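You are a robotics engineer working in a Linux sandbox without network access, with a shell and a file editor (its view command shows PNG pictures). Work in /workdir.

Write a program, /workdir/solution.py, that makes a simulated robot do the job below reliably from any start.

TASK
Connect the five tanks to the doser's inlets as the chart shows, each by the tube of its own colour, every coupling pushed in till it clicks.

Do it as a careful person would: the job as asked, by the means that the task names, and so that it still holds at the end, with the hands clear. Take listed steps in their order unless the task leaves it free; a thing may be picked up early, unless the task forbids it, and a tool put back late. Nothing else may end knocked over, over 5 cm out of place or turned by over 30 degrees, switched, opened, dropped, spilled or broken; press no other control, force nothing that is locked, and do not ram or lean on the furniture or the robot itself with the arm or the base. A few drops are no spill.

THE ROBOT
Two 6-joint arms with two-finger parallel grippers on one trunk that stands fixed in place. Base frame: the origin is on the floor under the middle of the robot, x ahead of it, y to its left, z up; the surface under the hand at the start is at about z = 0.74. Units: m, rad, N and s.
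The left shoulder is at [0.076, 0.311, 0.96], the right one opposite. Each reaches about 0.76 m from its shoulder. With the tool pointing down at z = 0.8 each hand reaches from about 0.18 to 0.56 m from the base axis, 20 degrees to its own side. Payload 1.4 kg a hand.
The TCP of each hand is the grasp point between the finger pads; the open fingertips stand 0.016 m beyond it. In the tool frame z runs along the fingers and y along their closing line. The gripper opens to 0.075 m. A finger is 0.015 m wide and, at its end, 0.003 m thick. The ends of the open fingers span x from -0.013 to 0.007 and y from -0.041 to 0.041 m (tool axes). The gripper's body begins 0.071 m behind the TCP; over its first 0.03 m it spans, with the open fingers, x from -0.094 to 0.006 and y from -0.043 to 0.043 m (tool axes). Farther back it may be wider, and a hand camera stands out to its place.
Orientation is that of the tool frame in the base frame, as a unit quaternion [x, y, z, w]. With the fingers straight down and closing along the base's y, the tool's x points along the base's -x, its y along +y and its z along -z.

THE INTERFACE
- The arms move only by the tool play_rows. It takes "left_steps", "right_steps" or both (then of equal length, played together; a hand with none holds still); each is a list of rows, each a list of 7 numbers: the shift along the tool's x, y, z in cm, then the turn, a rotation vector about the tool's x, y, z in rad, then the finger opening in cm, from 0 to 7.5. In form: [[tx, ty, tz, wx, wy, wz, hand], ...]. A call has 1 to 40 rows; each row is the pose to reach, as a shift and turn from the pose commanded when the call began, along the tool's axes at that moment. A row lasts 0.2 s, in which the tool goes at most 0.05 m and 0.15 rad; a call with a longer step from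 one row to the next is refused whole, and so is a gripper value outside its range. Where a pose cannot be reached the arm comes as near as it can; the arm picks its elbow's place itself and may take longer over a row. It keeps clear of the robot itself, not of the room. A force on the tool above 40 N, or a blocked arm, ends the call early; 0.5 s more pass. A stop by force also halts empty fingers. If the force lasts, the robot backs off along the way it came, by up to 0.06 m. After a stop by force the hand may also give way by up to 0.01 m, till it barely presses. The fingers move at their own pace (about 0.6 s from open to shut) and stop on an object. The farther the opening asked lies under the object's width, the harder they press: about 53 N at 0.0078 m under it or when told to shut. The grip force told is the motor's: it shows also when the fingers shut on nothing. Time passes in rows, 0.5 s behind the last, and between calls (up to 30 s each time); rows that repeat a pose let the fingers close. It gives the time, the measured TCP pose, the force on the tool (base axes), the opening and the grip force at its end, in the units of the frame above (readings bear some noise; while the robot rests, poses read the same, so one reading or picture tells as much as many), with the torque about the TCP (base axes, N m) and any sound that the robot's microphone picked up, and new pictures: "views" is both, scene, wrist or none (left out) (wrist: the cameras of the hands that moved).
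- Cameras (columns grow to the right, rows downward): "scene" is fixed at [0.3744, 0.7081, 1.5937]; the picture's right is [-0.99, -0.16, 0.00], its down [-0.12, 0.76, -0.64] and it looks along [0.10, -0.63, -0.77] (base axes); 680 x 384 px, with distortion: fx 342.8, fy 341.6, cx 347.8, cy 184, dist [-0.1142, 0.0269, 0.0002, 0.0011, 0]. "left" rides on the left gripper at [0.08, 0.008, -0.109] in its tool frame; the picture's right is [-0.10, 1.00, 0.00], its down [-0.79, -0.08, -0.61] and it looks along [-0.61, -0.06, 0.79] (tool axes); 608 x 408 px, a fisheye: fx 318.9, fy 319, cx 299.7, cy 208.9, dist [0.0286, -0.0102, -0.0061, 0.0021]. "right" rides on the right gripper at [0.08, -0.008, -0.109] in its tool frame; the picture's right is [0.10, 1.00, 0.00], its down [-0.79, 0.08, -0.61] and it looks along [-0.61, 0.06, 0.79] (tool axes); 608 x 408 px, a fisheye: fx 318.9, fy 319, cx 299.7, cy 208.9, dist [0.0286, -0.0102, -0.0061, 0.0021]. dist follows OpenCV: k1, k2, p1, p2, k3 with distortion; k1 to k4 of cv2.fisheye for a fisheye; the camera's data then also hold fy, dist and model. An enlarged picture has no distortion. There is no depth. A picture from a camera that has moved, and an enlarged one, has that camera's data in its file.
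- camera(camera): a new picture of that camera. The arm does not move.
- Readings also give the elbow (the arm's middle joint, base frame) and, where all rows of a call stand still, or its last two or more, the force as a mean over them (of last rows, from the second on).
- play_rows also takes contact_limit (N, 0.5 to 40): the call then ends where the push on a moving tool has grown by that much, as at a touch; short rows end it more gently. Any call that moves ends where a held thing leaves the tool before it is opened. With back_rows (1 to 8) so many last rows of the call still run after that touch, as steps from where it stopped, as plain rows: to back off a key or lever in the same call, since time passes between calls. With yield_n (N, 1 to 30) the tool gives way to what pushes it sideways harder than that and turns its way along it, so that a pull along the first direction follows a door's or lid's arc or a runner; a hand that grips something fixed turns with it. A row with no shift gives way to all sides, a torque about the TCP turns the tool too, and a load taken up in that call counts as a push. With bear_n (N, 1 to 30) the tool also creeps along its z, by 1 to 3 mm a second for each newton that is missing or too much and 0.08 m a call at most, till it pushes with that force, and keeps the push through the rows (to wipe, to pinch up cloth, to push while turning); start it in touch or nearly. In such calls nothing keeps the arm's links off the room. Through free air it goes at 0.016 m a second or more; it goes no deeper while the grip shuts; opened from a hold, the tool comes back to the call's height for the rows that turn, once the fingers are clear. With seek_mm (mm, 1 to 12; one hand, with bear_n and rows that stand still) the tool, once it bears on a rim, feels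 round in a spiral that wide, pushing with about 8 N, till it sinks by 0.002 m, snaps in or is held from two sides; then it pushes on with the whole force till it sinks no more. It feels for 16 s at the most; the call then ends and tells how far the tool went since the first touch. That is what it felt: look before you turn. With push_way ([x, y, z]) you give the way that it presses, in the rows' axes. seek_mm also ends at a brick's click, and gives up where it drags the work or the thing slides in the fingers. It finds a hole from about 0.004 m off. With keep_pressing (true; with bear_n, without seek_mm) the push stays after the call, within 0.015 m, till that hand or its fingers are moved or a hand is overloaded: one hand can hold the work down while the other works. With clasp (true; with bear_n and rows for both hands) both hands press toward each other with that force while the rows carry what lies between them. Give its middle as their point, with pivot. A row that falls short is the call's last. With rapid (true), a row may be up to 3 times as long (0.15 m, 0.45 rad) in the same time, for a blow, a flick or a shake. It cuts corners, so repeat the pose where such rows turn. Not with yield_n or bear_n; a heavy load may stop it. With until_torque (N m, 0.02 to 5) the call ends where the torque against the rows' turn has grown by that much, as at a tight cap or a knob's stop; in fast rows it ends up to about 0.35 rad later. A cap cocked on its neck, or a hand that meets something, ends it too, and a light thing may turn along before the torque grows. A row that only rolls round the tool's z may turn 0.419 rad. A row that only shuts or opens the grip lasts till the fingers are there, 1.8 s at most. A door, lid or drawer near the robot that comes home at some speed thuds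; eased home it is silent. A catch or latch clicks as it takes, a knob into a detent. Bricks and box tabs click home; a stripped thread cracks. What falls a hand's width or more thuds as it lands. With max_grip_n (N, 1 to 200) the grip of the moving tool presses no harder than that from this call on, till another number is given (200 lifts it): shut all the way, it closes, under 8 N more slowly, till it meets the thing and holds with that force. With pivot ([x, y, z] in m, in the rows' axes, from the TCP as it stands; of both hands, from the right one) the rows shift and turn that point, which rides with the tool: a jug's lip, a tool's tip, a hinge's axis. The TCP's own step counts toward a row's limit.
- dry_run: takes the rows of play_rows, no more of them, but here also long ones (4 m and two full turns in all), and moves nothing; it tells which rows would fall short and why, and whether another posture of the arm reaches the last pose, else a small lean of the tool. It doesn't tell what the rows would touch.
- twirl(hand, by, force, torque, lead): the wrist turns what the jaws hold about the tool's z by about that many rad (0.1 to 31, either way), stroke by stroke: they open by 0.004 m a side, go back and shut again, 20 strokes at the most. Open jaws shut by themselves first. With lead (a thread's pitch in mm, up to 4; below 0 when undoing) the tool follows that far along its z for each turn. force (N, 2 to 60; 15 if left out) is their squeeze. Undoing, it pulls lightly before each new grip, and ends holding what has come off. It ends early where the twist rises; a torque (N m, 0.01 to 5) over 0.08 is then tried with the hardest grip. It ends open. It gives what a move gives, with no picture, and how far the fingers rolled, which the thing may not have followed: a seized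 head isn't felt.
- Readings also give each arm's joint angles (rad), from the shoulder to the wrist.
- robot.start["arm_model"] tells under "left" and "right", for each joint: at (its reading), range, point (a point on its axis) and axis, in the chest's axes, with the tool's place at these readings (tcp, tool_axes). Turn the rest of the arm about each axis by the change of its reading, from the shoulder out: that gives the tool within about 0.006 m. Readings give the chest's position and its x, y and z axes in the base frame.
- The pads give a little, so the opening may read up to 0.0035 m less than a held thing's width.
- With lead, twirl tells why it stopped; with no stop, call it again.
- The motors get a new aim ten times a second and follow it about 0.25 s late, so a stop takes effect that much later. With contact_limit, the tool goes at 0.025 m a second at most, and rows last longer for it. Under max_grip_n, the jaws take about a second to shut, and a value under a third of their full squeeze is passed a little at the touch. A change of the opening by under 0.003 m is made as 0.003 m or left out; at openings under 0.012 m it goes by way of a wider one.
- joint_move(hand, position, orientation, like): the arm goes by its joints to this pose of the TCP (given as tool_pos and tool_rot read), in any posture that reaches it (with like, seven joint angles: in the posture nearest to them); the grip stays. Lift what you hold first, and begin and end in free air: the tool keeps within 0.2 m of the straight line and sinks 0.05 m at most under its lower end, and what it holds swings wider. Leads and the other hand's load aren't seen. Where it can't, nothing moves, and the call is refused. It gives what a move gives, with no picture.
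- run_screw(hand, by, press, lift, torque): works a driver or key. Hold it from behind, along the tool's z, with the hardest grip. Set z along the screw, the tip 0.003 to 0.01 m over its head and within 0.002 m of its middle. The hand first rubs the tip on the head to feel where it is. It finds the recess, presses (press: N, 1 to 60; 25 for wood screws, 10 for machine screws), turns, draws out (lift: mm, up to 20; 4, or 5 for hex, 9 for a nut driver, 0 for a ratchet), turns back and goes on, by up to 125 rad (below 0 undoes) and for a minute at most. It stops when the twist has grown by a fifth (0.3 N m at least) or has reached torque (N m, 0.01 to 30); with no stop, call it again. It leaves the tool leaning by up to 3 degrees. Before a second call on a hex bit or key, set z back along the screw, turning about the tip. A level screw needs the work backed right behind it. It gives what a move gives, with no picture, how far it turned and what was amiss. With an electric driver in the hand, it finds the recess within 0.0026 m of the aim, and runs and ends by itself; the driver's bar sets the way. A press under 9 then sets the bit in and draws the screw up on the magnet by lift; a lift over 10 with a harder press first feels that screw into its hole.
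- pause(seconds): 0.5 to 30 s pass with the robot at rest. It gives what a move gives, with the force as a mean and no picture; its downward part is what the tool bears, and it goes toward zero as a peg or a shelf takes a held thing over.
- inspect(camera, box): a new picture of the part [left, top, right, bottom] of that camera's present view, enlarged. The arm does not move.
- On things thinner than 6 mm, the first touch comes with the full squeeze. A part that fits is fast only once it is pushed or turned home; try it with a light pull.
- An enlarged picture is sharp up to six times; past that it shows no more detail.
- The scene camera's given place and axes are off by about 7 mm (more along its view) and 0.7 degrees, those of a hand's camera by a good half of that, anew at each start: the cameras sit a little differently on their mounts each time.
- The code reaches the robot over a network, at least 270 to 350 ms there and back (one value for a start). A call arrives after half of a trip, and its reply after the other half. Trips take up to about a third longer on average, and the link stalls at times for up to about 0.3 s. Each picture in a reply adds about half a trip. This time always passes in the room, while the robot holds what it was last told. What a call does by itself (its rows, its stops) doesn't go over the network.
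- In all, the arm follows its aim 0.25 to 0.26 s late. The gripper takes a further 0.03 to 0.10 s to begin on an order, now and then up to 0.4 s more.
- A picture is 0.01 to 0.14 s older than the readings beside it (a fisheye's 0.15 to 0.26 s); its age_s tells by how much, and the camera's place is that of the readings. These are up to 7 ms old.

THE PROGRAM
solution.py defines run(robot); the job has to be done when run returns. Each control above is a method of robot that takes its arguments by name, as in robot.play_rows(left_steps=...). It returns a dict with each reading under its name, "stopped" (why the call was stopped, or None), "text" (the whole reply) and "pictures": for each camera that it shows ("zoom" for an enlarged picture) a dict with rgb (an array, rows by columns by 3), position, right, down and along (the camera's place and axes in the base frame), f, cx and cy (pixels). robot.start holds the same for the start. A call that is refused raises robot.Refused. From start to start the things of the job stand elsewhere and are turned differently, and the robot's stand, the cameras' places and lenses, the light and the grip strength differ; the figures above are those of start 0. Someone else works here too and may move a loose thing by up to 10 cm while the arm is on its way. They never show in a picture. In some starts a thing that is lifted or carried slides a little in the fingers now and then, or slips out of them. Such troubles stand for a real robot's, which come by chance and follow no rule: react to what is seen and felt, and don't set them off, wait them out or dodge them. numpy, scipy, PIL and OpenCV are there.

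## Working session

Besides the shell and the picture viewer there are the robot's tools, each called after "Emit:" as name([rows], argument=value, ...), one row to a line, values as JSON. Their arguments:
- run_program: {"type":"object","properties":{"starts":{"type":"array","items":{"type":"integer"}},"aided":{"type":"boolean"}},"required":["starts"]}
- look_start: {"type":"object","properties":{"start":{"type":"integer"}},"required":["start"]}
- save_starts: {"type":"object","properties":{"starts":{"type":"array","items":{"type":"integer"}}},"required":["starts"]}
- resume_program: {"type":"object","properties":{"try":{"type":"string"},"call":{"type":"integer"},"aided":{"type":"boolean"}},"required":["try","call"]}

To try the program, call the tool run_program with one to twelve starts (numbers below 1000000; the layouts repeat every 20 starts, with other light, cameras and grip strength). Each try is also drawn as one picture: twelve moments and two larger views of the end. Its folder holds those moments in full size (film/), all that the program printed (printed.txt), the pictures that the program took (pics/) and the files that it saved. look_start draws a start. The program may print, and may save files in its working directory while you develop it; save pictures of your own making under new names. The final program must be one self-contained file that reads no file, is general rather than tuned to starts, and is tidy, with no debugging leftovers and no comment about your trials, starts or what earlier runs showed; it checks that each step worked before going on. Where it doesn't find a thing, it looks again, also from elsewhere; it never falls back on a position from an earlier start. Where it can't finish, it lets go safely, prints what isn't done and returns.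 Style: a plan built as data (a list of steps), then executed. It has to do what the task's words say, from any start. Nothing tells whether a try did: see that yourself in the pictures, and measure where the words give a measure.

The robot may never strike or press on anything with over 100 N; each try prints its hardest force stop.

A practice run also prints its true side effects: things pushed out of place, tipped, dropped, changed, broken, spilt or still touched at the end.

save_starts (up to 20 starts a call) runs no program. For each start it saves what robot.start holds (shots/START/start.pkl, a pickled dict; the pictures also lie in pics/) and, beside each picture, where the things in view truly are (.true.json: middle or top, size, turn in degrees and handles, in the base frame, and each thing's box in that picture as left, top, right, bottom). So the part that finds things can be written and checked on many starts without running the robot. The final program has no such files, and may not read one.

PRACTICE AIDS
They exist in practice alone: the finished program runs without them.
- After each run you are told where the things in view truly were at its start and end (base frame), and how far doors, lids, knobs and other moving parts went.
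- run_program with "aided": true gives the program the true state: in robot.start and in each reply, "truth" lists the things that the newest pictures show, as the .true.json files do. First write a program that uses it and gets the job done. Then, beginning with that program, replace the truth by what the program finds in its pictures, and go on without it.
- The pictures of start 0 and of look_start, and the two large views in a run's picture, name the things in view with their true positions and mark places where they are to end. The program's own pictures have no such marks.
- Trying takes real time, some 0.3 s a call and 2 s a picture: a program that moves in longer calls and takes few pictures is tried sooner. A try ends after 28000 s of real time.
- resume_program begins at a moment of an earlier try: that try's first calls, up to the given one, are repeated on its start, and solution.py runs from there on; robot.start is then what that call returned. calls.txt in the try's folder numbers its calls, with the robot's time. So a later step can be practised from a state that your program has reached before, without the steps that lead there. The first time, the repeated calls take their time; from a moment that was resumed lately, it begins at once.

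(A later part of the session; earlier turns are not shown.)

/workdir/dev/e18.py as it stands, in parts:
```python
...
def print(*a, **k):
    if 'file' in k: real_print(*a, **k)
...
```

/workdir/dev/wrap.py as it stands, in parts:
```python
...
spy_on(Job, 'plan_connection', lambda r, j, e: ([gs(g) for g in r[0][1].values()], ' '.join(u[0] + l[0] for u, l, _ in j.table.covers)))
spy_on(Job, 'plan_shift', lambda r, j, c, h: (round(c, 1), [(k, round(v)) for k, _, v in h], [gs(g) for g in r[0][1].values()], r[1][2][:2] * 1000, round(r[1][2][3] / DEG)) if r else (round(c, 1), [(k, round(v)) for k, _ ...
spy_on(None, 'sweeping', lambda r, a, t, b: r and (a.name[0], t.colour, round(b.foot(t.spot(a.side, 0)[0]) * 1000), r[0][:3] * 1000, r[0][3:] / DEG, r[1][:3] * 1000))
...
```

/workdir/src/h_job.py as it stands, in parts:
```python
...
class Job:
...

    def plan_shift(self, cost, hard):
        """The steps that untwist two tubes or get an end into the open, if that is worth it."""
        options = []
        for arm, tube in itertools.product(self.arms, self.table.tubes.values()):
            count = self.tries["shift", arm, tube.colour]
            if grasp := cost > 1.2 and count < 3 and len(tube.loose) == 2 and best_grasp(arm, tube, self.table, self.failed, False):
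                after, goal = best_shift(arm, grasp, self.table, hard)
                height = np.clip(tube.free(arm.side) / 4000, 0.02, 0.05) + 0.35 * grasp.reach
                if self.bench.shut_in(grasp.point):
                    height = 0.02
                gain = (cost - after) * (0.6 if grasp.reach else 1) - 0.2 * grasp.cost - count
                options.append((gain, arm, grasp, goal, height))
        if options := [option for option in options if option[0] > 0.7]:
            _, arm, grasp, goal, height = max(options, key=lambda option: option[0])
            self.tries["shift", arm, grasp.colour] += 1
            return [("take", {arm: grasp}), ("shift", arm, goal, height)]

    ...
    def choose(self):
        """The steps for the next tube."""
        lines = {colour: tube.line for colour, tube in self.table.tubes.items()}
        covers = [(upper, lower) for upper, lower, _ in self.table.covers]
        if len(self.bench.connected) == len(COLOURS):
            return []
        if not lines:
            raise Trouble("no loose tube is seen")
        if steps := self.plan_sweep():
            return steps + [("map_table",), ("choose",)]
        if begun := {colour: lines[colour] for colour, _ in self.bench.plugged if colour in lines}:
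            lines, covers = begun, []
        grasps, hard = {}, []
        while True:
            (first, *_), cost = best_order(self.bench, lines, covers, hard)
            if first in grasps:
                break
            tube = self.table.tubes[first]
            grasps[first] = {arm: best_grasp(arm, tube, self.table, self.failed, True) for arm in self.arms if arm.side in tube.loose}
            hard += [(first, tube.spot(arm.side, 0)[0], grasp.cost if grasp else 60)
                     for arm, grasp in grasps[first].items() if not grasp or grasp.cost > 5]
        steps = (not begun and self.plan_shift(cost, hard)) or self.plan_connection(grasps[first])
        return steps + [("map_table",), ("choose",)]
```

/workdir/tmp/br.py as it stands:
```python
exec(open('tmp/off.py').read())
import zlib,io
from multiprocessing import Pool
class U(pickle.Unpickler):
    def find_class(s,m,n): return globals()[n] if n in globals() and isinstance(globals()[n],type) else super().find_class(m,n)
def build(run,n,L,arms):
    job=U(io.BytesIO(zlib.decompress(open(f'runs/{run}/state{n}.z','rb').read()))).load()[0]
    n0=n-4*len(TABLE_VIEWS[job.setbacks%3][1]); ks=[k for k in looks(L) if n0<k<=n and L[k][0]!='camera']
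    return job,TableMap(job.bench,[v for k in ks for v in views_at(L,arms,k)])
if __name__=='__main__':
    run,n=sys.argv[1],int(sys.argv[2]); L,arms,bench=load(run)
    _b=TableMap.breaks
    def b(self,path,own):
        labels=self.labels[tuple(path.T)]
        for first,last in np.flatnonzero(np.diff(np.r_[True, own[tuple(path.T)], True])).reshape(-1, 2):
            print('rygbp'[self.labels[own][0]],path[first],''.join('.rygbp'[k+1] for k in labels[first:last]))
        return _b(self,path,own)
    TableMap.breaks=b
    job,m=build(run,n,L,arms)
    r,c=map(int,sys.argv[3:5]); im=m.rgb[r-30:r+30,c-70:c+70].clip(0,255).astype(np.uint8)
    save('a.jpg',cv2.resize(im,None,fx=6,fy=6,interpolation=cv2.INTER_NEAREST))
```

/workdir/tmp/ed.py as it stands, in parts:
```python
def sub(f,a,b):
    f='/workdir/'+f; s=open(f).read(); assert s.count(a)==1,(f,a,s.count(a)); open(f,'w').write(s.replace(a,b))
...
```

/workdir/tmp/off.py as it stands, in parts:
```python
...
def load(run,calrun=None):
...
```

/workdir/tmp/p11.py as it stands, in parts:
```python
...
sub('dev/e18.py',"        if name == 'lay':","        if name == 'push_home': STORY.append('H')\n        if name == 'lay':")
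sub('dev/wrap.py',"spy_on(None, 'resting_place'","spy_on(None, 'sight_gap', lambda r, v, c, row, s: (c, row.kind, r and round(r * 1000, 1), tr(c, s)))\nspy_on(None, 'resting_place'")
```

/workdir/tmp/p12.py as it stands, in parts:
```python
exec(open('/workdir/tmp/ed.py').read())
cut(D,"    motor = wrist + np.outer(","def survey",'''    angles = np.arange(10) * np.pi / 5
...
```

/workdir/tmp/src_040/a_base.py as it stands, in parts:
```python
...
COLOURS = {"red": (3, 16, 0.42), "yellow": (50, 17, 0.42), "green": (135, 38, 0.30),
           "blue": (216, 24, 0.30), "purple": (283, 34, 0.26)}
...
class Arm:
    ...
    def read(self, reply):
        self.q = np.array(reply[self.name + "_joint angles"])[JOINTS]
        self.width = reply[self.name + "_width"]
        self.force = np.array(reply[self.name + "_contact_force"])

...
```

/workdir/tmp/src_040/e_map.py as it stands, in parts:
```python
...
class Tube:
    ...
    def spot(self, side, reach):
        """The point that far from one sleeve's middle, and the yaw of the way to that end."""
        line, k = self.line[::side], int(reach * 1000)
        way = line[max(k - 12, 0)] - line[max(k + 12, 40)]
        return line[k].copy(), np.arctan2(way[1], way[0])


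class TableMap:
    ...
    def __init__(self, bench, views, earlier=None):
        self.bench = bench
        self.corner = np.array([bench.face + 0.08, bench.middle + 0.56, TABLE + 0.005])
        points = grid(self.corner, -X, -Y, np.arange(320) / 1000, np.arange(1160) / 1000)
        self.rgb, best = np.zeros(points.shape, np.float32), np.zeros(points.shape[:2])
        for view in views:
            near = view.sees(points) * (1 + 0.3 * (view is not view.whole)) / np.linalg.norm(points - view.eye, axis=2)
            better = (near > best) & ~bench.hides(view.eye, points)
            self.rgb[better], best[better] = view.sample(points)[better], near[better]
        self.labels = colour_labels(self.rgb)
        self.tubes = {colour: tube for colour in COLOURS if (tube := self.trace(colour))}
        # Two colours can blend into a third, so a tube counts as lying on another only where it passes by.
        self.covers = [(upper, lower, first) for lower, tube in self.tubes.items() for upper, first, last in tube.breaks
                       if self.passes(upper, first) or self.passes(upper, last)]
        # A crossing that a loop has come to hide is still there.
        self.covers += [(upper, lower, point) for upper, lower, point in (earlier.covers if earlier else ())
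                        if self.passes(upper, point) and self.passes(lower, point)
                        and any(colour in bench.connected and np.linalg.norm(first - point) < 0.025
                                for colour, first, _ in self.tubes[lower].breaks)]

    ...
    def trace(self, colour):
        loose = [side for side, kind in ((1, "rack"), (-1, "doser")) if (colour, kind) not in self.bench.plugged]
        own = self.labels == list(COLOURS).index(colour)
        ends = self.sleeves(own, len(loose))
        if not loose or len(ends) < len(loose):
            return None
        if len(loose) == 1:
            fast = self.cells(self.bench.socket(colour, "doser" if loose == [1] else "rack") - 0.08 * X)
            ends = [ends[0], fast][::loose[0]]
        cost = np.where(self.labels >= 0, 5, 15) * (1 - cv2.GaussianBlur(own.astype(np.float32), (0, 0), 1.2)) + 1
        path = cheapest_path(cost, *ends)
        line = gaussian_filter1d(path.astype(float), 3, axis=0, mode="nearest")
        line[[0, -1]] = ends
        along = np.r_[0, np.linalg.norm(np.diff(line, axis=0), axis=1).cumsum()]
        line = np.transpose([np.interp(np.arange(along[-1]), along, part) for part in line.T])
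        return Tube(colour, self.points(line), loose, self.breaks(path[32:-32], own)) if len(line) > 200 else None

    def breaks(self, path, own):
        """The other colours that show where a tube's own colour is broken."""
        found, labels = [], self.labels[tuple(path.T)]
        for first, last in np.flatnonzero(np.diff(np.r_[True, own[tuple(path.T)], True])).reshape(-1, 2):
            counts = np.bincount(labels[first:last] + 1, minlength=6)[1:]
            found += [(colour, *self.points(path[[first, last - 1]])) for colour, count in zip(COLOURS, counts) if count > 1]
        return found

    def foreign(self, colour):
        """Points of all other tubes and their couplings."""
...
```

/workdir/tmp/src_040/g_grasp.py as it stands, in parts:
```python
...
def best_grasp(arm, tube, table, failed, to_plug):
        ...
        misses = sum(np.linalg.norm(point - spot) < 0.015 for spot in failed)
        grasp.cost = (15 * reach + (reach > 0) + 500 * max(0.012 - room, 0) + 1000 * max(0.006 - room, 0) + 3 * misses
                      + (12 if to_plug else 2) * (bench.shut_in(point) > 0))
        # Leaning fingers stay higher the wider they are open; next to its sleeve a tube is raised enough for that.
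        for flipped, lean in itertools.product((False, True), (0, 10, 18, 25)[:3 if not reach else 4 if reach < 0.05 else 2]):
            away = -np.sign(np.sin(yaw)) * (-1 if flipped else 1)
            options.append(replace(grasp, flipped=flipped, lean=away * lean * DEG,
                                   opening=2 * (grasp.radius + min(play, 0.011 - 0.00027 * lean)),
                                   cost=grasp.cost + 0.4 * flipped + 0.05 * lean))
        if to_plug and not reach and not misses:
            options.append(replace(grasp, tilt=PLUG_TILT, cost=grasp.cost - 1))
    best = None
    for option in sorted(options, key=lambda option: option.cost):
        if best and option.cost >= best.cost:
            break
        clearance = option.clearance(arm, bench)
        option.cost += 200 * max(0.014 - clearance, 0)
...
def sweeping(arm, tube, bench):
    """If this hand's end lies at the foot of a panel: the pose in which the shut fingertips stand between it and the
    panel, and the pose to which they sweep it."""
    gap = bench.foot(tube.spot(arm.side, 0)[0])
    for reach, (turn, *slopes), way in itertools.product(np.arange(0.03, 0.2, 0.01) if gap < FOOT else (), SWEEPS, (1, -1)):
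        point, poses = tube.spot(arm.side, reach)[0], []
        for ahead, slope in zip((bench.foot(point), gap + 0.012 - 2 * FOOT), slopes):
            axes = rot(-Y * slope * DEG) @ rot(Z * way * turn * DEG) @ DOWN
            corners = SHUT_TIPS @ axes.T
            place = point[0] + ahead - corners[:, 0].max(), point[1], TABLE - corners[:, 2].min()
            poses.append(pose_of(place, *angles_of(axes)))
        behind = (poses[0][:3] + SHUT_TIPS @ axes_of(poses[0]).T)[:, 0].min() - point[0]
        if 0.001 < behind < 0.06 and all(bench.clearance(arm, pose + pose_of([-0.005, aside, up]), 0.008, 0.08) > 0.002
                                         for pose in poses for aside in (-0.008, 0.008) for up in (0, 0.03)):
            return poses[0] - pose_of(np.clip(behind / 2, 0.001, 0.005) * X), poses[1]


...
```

View /workdir/tmp/a.jpg

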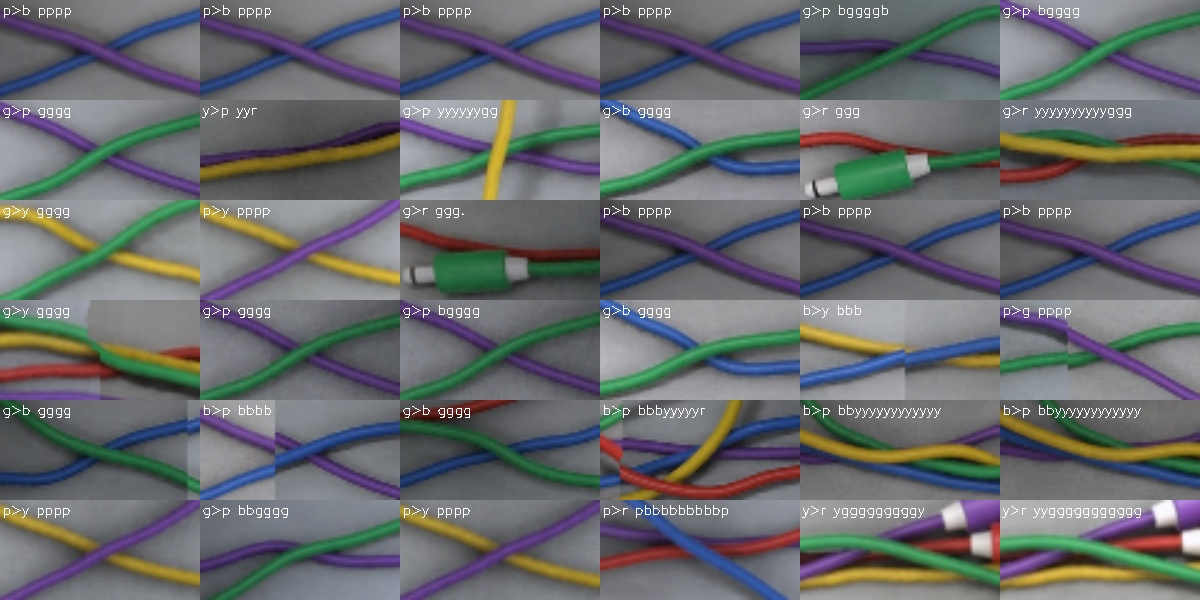

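```bash
cd /workdir; python - <<'E'
exec(open('/workdir/tmp/ed.py').read())
f='src/e_map.py'
sub(f,'''self.breaks(path[32:-32], own)) if''','''self.breaks(path[32:-32], number)) if''')
sub(f,'''        own = self.labels == list(COLOURS).index(colour)
        ends''','''        number = list(COLOURS).index(colour)
        own = self.labels == number
        ends''')
sub(f,'''    def breaks(self, path, own):''','''    def breaks(self, path, number):''')
sub(f,'''np.r_[True, own[tuple(path.T)], True]''','''np.r_[True, labels == number, True]''')
sub(f,'''minlength=6)[1:]
''','''minlength=6)[1:]
            # At its edges a crossing tube blends with this one into the colour between theirs.
            for way in (1, -1):
                counts[(number + way) % 5] -= 2 * (counts[(number + 2 * way) % 5] > 0)
''')
sub(f,'''        # Two colours can blend into a third, so a tube counts as lying on another only where it passes by.
''','')
E
cat tmp/film.py | head -20; grep -E "== " runs/040_start138/dev.txt | awk -F'[][]' '$2>=324 && $2<=404' | tr '\n' ' '
```

```text
exec(open('tmp/off.py').read())
# film.py run sel cols scale : sel = 'scene' or list of call numbers
run=sys.argv[1]; L=read_log(run); ims=[]; cols=int(sys.argv[3]); sc=float(sys.argv[4])
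sel=sys.argv[2]
ns=[n for n,(nm,kw,r) in enumerate(L) if n and 'scene' in r['pictures']] if sel.startswith('scene') else list(map(int,sel.split(',')))
if ':' in sel: ns=ns[slice(*[int(v) if v else None for v in sel.split(':')[1:]])]
for n in ns:
    for k,p in L[n][2]['pictures'].items():
        im=pic(p)['rgb']
        im=im[70:384,215:470] if k=='scene' else im[::-1,::-1]
        if k=='scene': im=np.ascontiguousarray(np.rot90(im,-1)); f=sc*400/im.shape[1]
        else: f=sc*400/im.shape[1]
        im=cv2.resize(im,None,fx=f,fy=f,interpolation=cv2.INTER_CUBIC if f>1 else cv2.INTER_AREA); cv2.putText(im,f"{n} {L[n][1].get('tag','')}",(4,16),0,.55,(255,0,0),2); ims.append(im)
H=max(i.shape[0] for i in ims);W=max(i.shape[1] for i in ims)
ims=[np.pad(i,((0,H-i.shape[0]),(0,W-i.shape[1]),(0,0))) for i in ims]
while len(ims)%cols: ims.append(ims[0]*0)
save('a.jpg',np.vstack([np.hstack(ims[r:r+cols]) for r in range(0,len(ims),cols)]))
[324] == choose [324] == take [343] == lift [347] == regrasp [371] == present [378] == plug [386] == plug [394] == map_table [403] == choose [403] == take 
```

```bash
cd /workdir; python tmp/film.py 040_start138 343,347,371,378,386,394 3 1.0
```

```text
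(no output)
```

View /workdir/tmp/a.jpg

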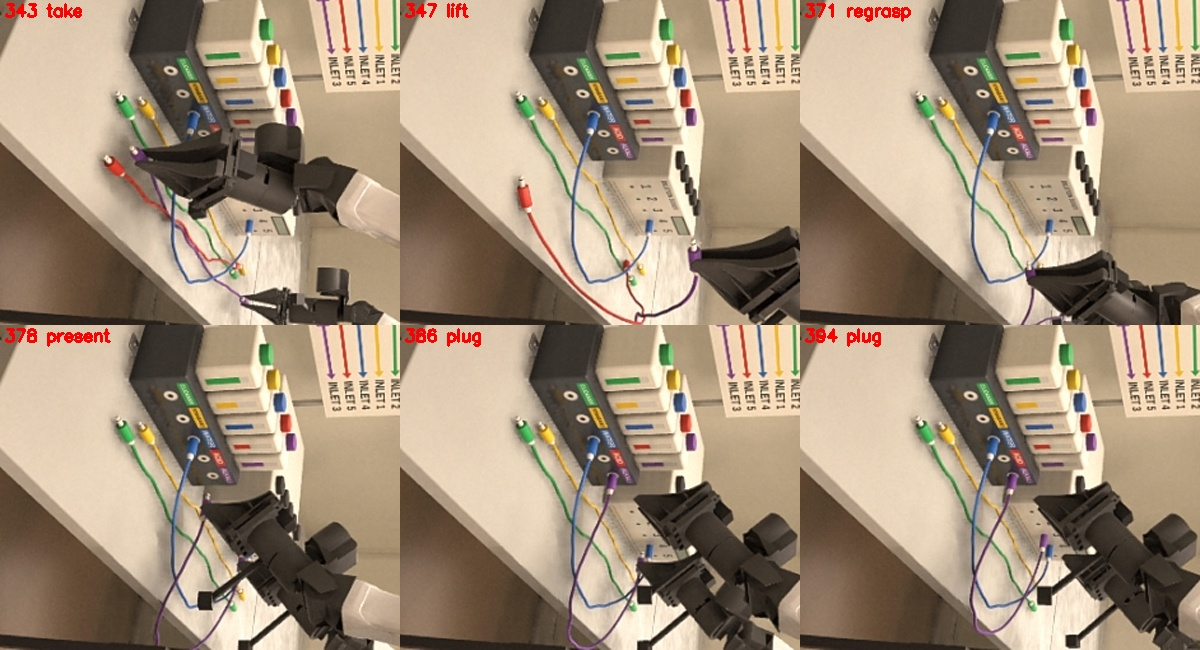

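```bash
cd /workdir; python - <<'E'
exec(open('/workdir/tmp/ed.py').read())
f='src/h_job.py'
sub(f,'''    def plan_shift(self, cost, hard):
        """The steps that untwist two tubes or get an end into the open, if that is worth it."""''','''    def plan_shift(self, cost, hard, tangled):
        """The steps that untwist two tubes or get an end into the open, if that is worth it. Tangled tubes are
        shifted even without a clear gain, because lifting one would carry the other off the table."""''')
sub(f,'''- 0.2 * grasp.cost - count
''','''- 0.2 * grasp.cost - count + 6 * (tube.colour in tangled)
''')
sub(f,'''        steps = (not begun and self.plan_shift(cost, hard)) or''','''        tangled = {colour for pair in covers if pair[1] == first for colour in pair}
        steps = (not begun and self.plan_shift(cost, hard, tangled)) or''')
sub('dev/wrap.py',"lambda r, j, c, h: (round(c, 1), [(k, round(v)) for k, _, v in h], [gs","lambda r, j, c, h, t: (round(c, 1), t or '', [(k, round(v)) for k, _, v in h], [gs")
E
for r in runs/03[568]_* runs/040_*; do grep -nE "END (the .* missed|stopped)" $r/dev.txt | while IFS=: read n rest; do echo "${r:5} $(head -$n $r/dev.txt | grep -E "plan_(shift.*yaw|conn)" | tail -1 | grep -oE "'[^']*'" | tr '\n' ' ') $(head -$n $r/dev.txt | grep grip | tail -1 | cut -c1-100) ${rest:0:60}"; done; done
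```

```text
035_start81 'red [425 506] yaw 83 reach 0  t0 l-18 o27 c0.9' 'red [377 -32] yaw -113 reach 4 F t0 l-25 o13 c4.2'  [409] grip [('l', 0.0134, array([422.9, 507.6, 758.2]), 0), ('r', 0.0, array([371. , -28.3, 759.1]), [417] END the right hand missed its tube
035_start83 'purple' 'purple [ 392 -190] yaw -98 reach 0  t0 l0 o22 c13.1'  [652] grip [('r', 0.0046, array([ 397.2, -181.6,  774.3]), -2)] [659] END the right hand missed its tube
035_start83 'purple [383 321] yaw 83 reach 0  t47 l0 o33 c-1.0' 'purple [ 384 -237] yaw -114 reach 0 F t0 l-0 o33 c0.4'  [809] grip [('r', 0.0, array([ 413.7, -336.8,  756.5]), 47)] [815] END the right hand missed its tube
035_start87 'yellow' 'yellow [417  54] yaw 83 reach 25 F t0 l10 o16 c5.6'  [252] grip [('l', 0.0037, array([416.2,  54.1, 757.5]), 0)] [257] END stopped in row 3 (left hand): the held thing left 
036_start100 'green' 'green [446 238] yaw 85 reach 5  t0 l-25 o12 c13.7'  [377] grip [('l', 0.0, array([447.8, 234.3, 757.9]), 0)] [383] END the left hand missed its tube
036_start100 'green [443 303] yaw 99 reach 0  t0 l-10 o24 c0.5' 'green [ 484 -239] yaw -83 reach 4  t0 l18 o12 c3.7'  [448] grip [('l', 0.0135, array([442.6, 304.3, 754.8]), 0), ('r', 0.0, array([ 487. , -236.8,  760.2 [457] END the right hand missed its tube
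036_start103 'purple' 'purple [ 390 -189] yaw -97 reach 0  t0 l0 o22 c12.8'  [622] grip [('r', 0.0034, array([ 403.6, -186.5,  771.8]), 0)] [629] END the right hand missed its tube
036_start107 'yellow' 'yellow [431 255] yaw 95 reach 4  t0 l-25 o12 c11.6'  [168] grip [('l', 0.0, array([422.6, 255.6, 770.4]), 0)] [175] END the left hand missed its tube
038_start121 'yellow' 'yellow [414   0] yaw -83 reach 5 F t0 l-10 o12 c14.9'  [239] grip [('r', 0.0, array([424.4,   4. , 764.9]), 0)] [245] END the right hand missed its tube
038_start127 'yellow [415  85] yaw 80 reach 13 F t0 l10 o12 c28.8' 'yellow [ 385 -371] yaw -91 reach 0  t0 l0 o33 c0.0'  [784] grip [('l', 0.0, array([419.9,  81.8, 760.3]), 0), ('r', 0.0136, array([ 384.9, -365.6,  755.4 [793] END the left hand missed its tube
038_start128 'yellow [431 103] yaw 82 reach 4  t0 l-25 o13 c2.8'  [35] grip [('l', 0.0, array([424.7, 102.1, 762.3]), 0)] [41] END the left hand missed its tube
040_start141 'green' 'green [416 345] yaw 92 reach 4  t0 l-25 o12 c5.3'  [180] grip [('l', 0.0, array([423.7, 344. , 765.1]), 0)] [186] END the left hand missed its tube
040_start147 'yellow' 'yellow [436 317] yaw 85 reach 4  t0 l-25 o12 c11.9'  [200] grip [('l', 0.0, array([435.2, 316.2, 763.1]), 0)] [206] END the left hand missed its tube
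040_start161 'purple [408  33] yaw -85 reach 0 F t0 l-10 o22 c14.9'  [205] grip [('r', 0.0129, array([409.5,  29.4, 759.2]), 0)] [206] END stopped in row 3 (right hand): the held thing left
040_start161 'red [397  82] yaw -90 reach 9 F t0 l-10 o12 c15.9'  [236] grip [('r', 0.0, array([400.5,  83.6, 759.9]), 0)] [243] END the right hand missed its tube
```

```bash
cd /workdir; cat > tmp/gs.py <<'E'
import re,glob,collections,sys
S=collections.defaultdict(lambda:[0,0])
for d in sorted(sum((glob.glob('runs/'+p+'_*') for p in sys.argv[1:]),[])):
    G=None
    for l in open(d+'/dev.txt'):
        if 'plan_' in l and 'yaw' in l: G=re.findall(r"reach (\d+) (F?) t(\d+) l(-?\d+) o(\d+) c(-?[\d.]+)",l)
        m=re.search(r'\] grip (.*)',l)
        if m and G:
            W=[float(w) for w in re.findall(r"\('[lr]', ([\d.e-]+),",m[1])]
            for g,w in zip(G,W):
                tube=int(g[0])>0; ok=(0.0012<w<0.006) if tube else (0.0112<w<0.016)
                k=('tube' if tube else 'sleeve','tilt' if g[2]!='0' else abs(int(g[3])),'c>8' if float(g[5])>8 else 'c<8'); S[k][ok]+=1
            G=None
for k in sorted(S,key=str): print(k,'miss',S[k][0],'ok',S[k][1])
E
python tmp/gs.py 030 035 036 038 040
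```

```text
('sleeve', 'tilt', 'c<8') miss 0 ok 116
('sleeve', 'tilt', 'c>8') miss 0 ok 1
('sleeve', 0, 'c<8') miss 0 ok 385
('sleeve', 0, 'c>8') miss 2 ok 4
('sleeve', 10, 'c<8') miss 0 ok 61
('sleeve', 10, 'c>8') miss 0 ok 7
('sleeve', 18, 'c<8') miss 0 ok 61
('sleeve', 18, 'c>8') miss 0 ok 8
('sleeve', 20, 'c<8') miss 0 ok 12
('sleeve', 20, 'c>8') miss 0 ok 3
('tube', 0, 'c<8') miss 0 ok 38
('tube', 0, 'c>8') miss 0 ok 19
('tube', 10, 'c<8') miss 0 ok 25
('tube', 10, 'c>8') miss 5 ok 10
('tube', 18, 'c<8') miss 1 ok 3
('tube', 18, 'c>8') miss 0 ok 1
('tube', 25, 'c<8') miss 3 ok 16
('tube', 25, 'c>8') miss 3 ok 3
```

```bash
cd /workdir; sed -i 's/cost=grasp.cost + 0.4 \* flipped + 0.05 \* lean))/cost=grasp.cost + 0.4 * flipped + (0.09 if reach else 0.05) * lean))/' src/g_grasp.py; cat > tmp/sw.py <<'E'
__name__='x'
exec(open('tmp/br.py').read())
import re
for d in sorted(glob.glob('runs/'+sys.argv[1]+'*')):
    ns=sorted(int(os.path.basename(f)[5:-2]) for f in glob.glob(d+'/state*.z')); out=[]
    for m in re.finditer(r'\[(\d+)\] sweeping (\w) (\w+) (\d+)',open(d+'/dev.txt').read()):
        n=next(k for k in ns if k>int(m[1])); job=U(io.BytesIO(zlib.decompress(open(f'{d}/state{n}.z','rb').read()))).load()[0]
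        t=job.table.tubes.get(m[3]); s=1 if m[2]=='l' else -1
        out.append(f"{m[1]}:{m[3][0]}{m[2]} {m[4]}>{(job.bench.face-t.spot(s,0)[0][0])*1000:.0f}" if t else 'lost')
    print(d[5:],*out,sep='  ')
E
python tmp/sw.py 040; grep -h "force on the tool passed its limit at 4" runs/040_*/dev.txt | cut -c1-100; grep -B3 "passed its limit at 4" runs/040_start141/dev.txt runs/040_start147/dev.txt | cut -c1-150
```

```text
040_start129  25:rr 13>32
040_start138  25:rr 15>48
040_start141  25:gl 8>20  49:gl 20>40  201:gl 8>21
040_start143  25:yr 22>47  78:rl 7>28  470:rl 21>40
040_start144  25:bl 9>37
040_start146  25:gl 12>29
040_start147  25:yl 10>18  47:yl 17>24  133:yl 9>23
040_start148  25:yl 19>47
040_start161  25:gl 9>23  81:gl 21>35  105:rr 21>55
040_start167  25:yl 10>30
[458] !! ['heard: snap', 'stopped in row 10 (left hand): the force on the tool passed its limit at 4
[645] !! ['heard: snap', 'stopped in row 10 (right hand): the force on the tool passed its limit at 
runs/040_start141/dev.txt-[455] sight_held [-1.4 -0.  11.3] tilt 46.2 yaw -0.3 at [428.6 261.5 776.3] true None
runs/040_start141/dev.txt-[456] press 7 False 46 aim [455.8 263.3 797.6] at [456.4 263.  796.1] [-4.5  0.  -3.6]
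runs/040_start141/dev.txt-[457] press 24 False 46 aim [466.8 263.3 797.6] at [462.1 262.7 793.8] [-8.2 -1.   6.4]
runs/040_start141/dev.txt:[458] !! ['heard: snap', 'stopped in row 10 (left hand): the force on the tool passed its limit at 40 N (the readings are fr
--
runs/040_start147/dev.txt-[643] sight_hole [ 459.3 -213.6  791.9] [ 0.  -0.   1.8]
runs/040_start147/dev.txt-[643] sight_held [-2.7  0.8 12.3] tilt 47.5 yaw -0.0 at [ 434.2 -214.8  777.8] true None
runs/040_start147/dev.txt-[644] press 7 False 48 aim [ 461.3 -212.5  792.3] at [ 463.2 -213.5  792. ] [-6.7 -0.4  0.2]
runs/040_start147/dev.txt:[645] !! ['heard: snap', 'stopped in row 10 (right hand): the force on the tool passed its limit at 40 N (the readings are f
```

```bash
cd /workdir; sed -i 's/gap + 0.012 - 2 \* FOOT/gap + 0.006 - 2 * FOOT/' src/g_grasp.py; ./mk.sh dev/wrap.py dev/e18.py; rm -rf tmp/src_041; cp -r src tmp/src_041
```

```text
built
```

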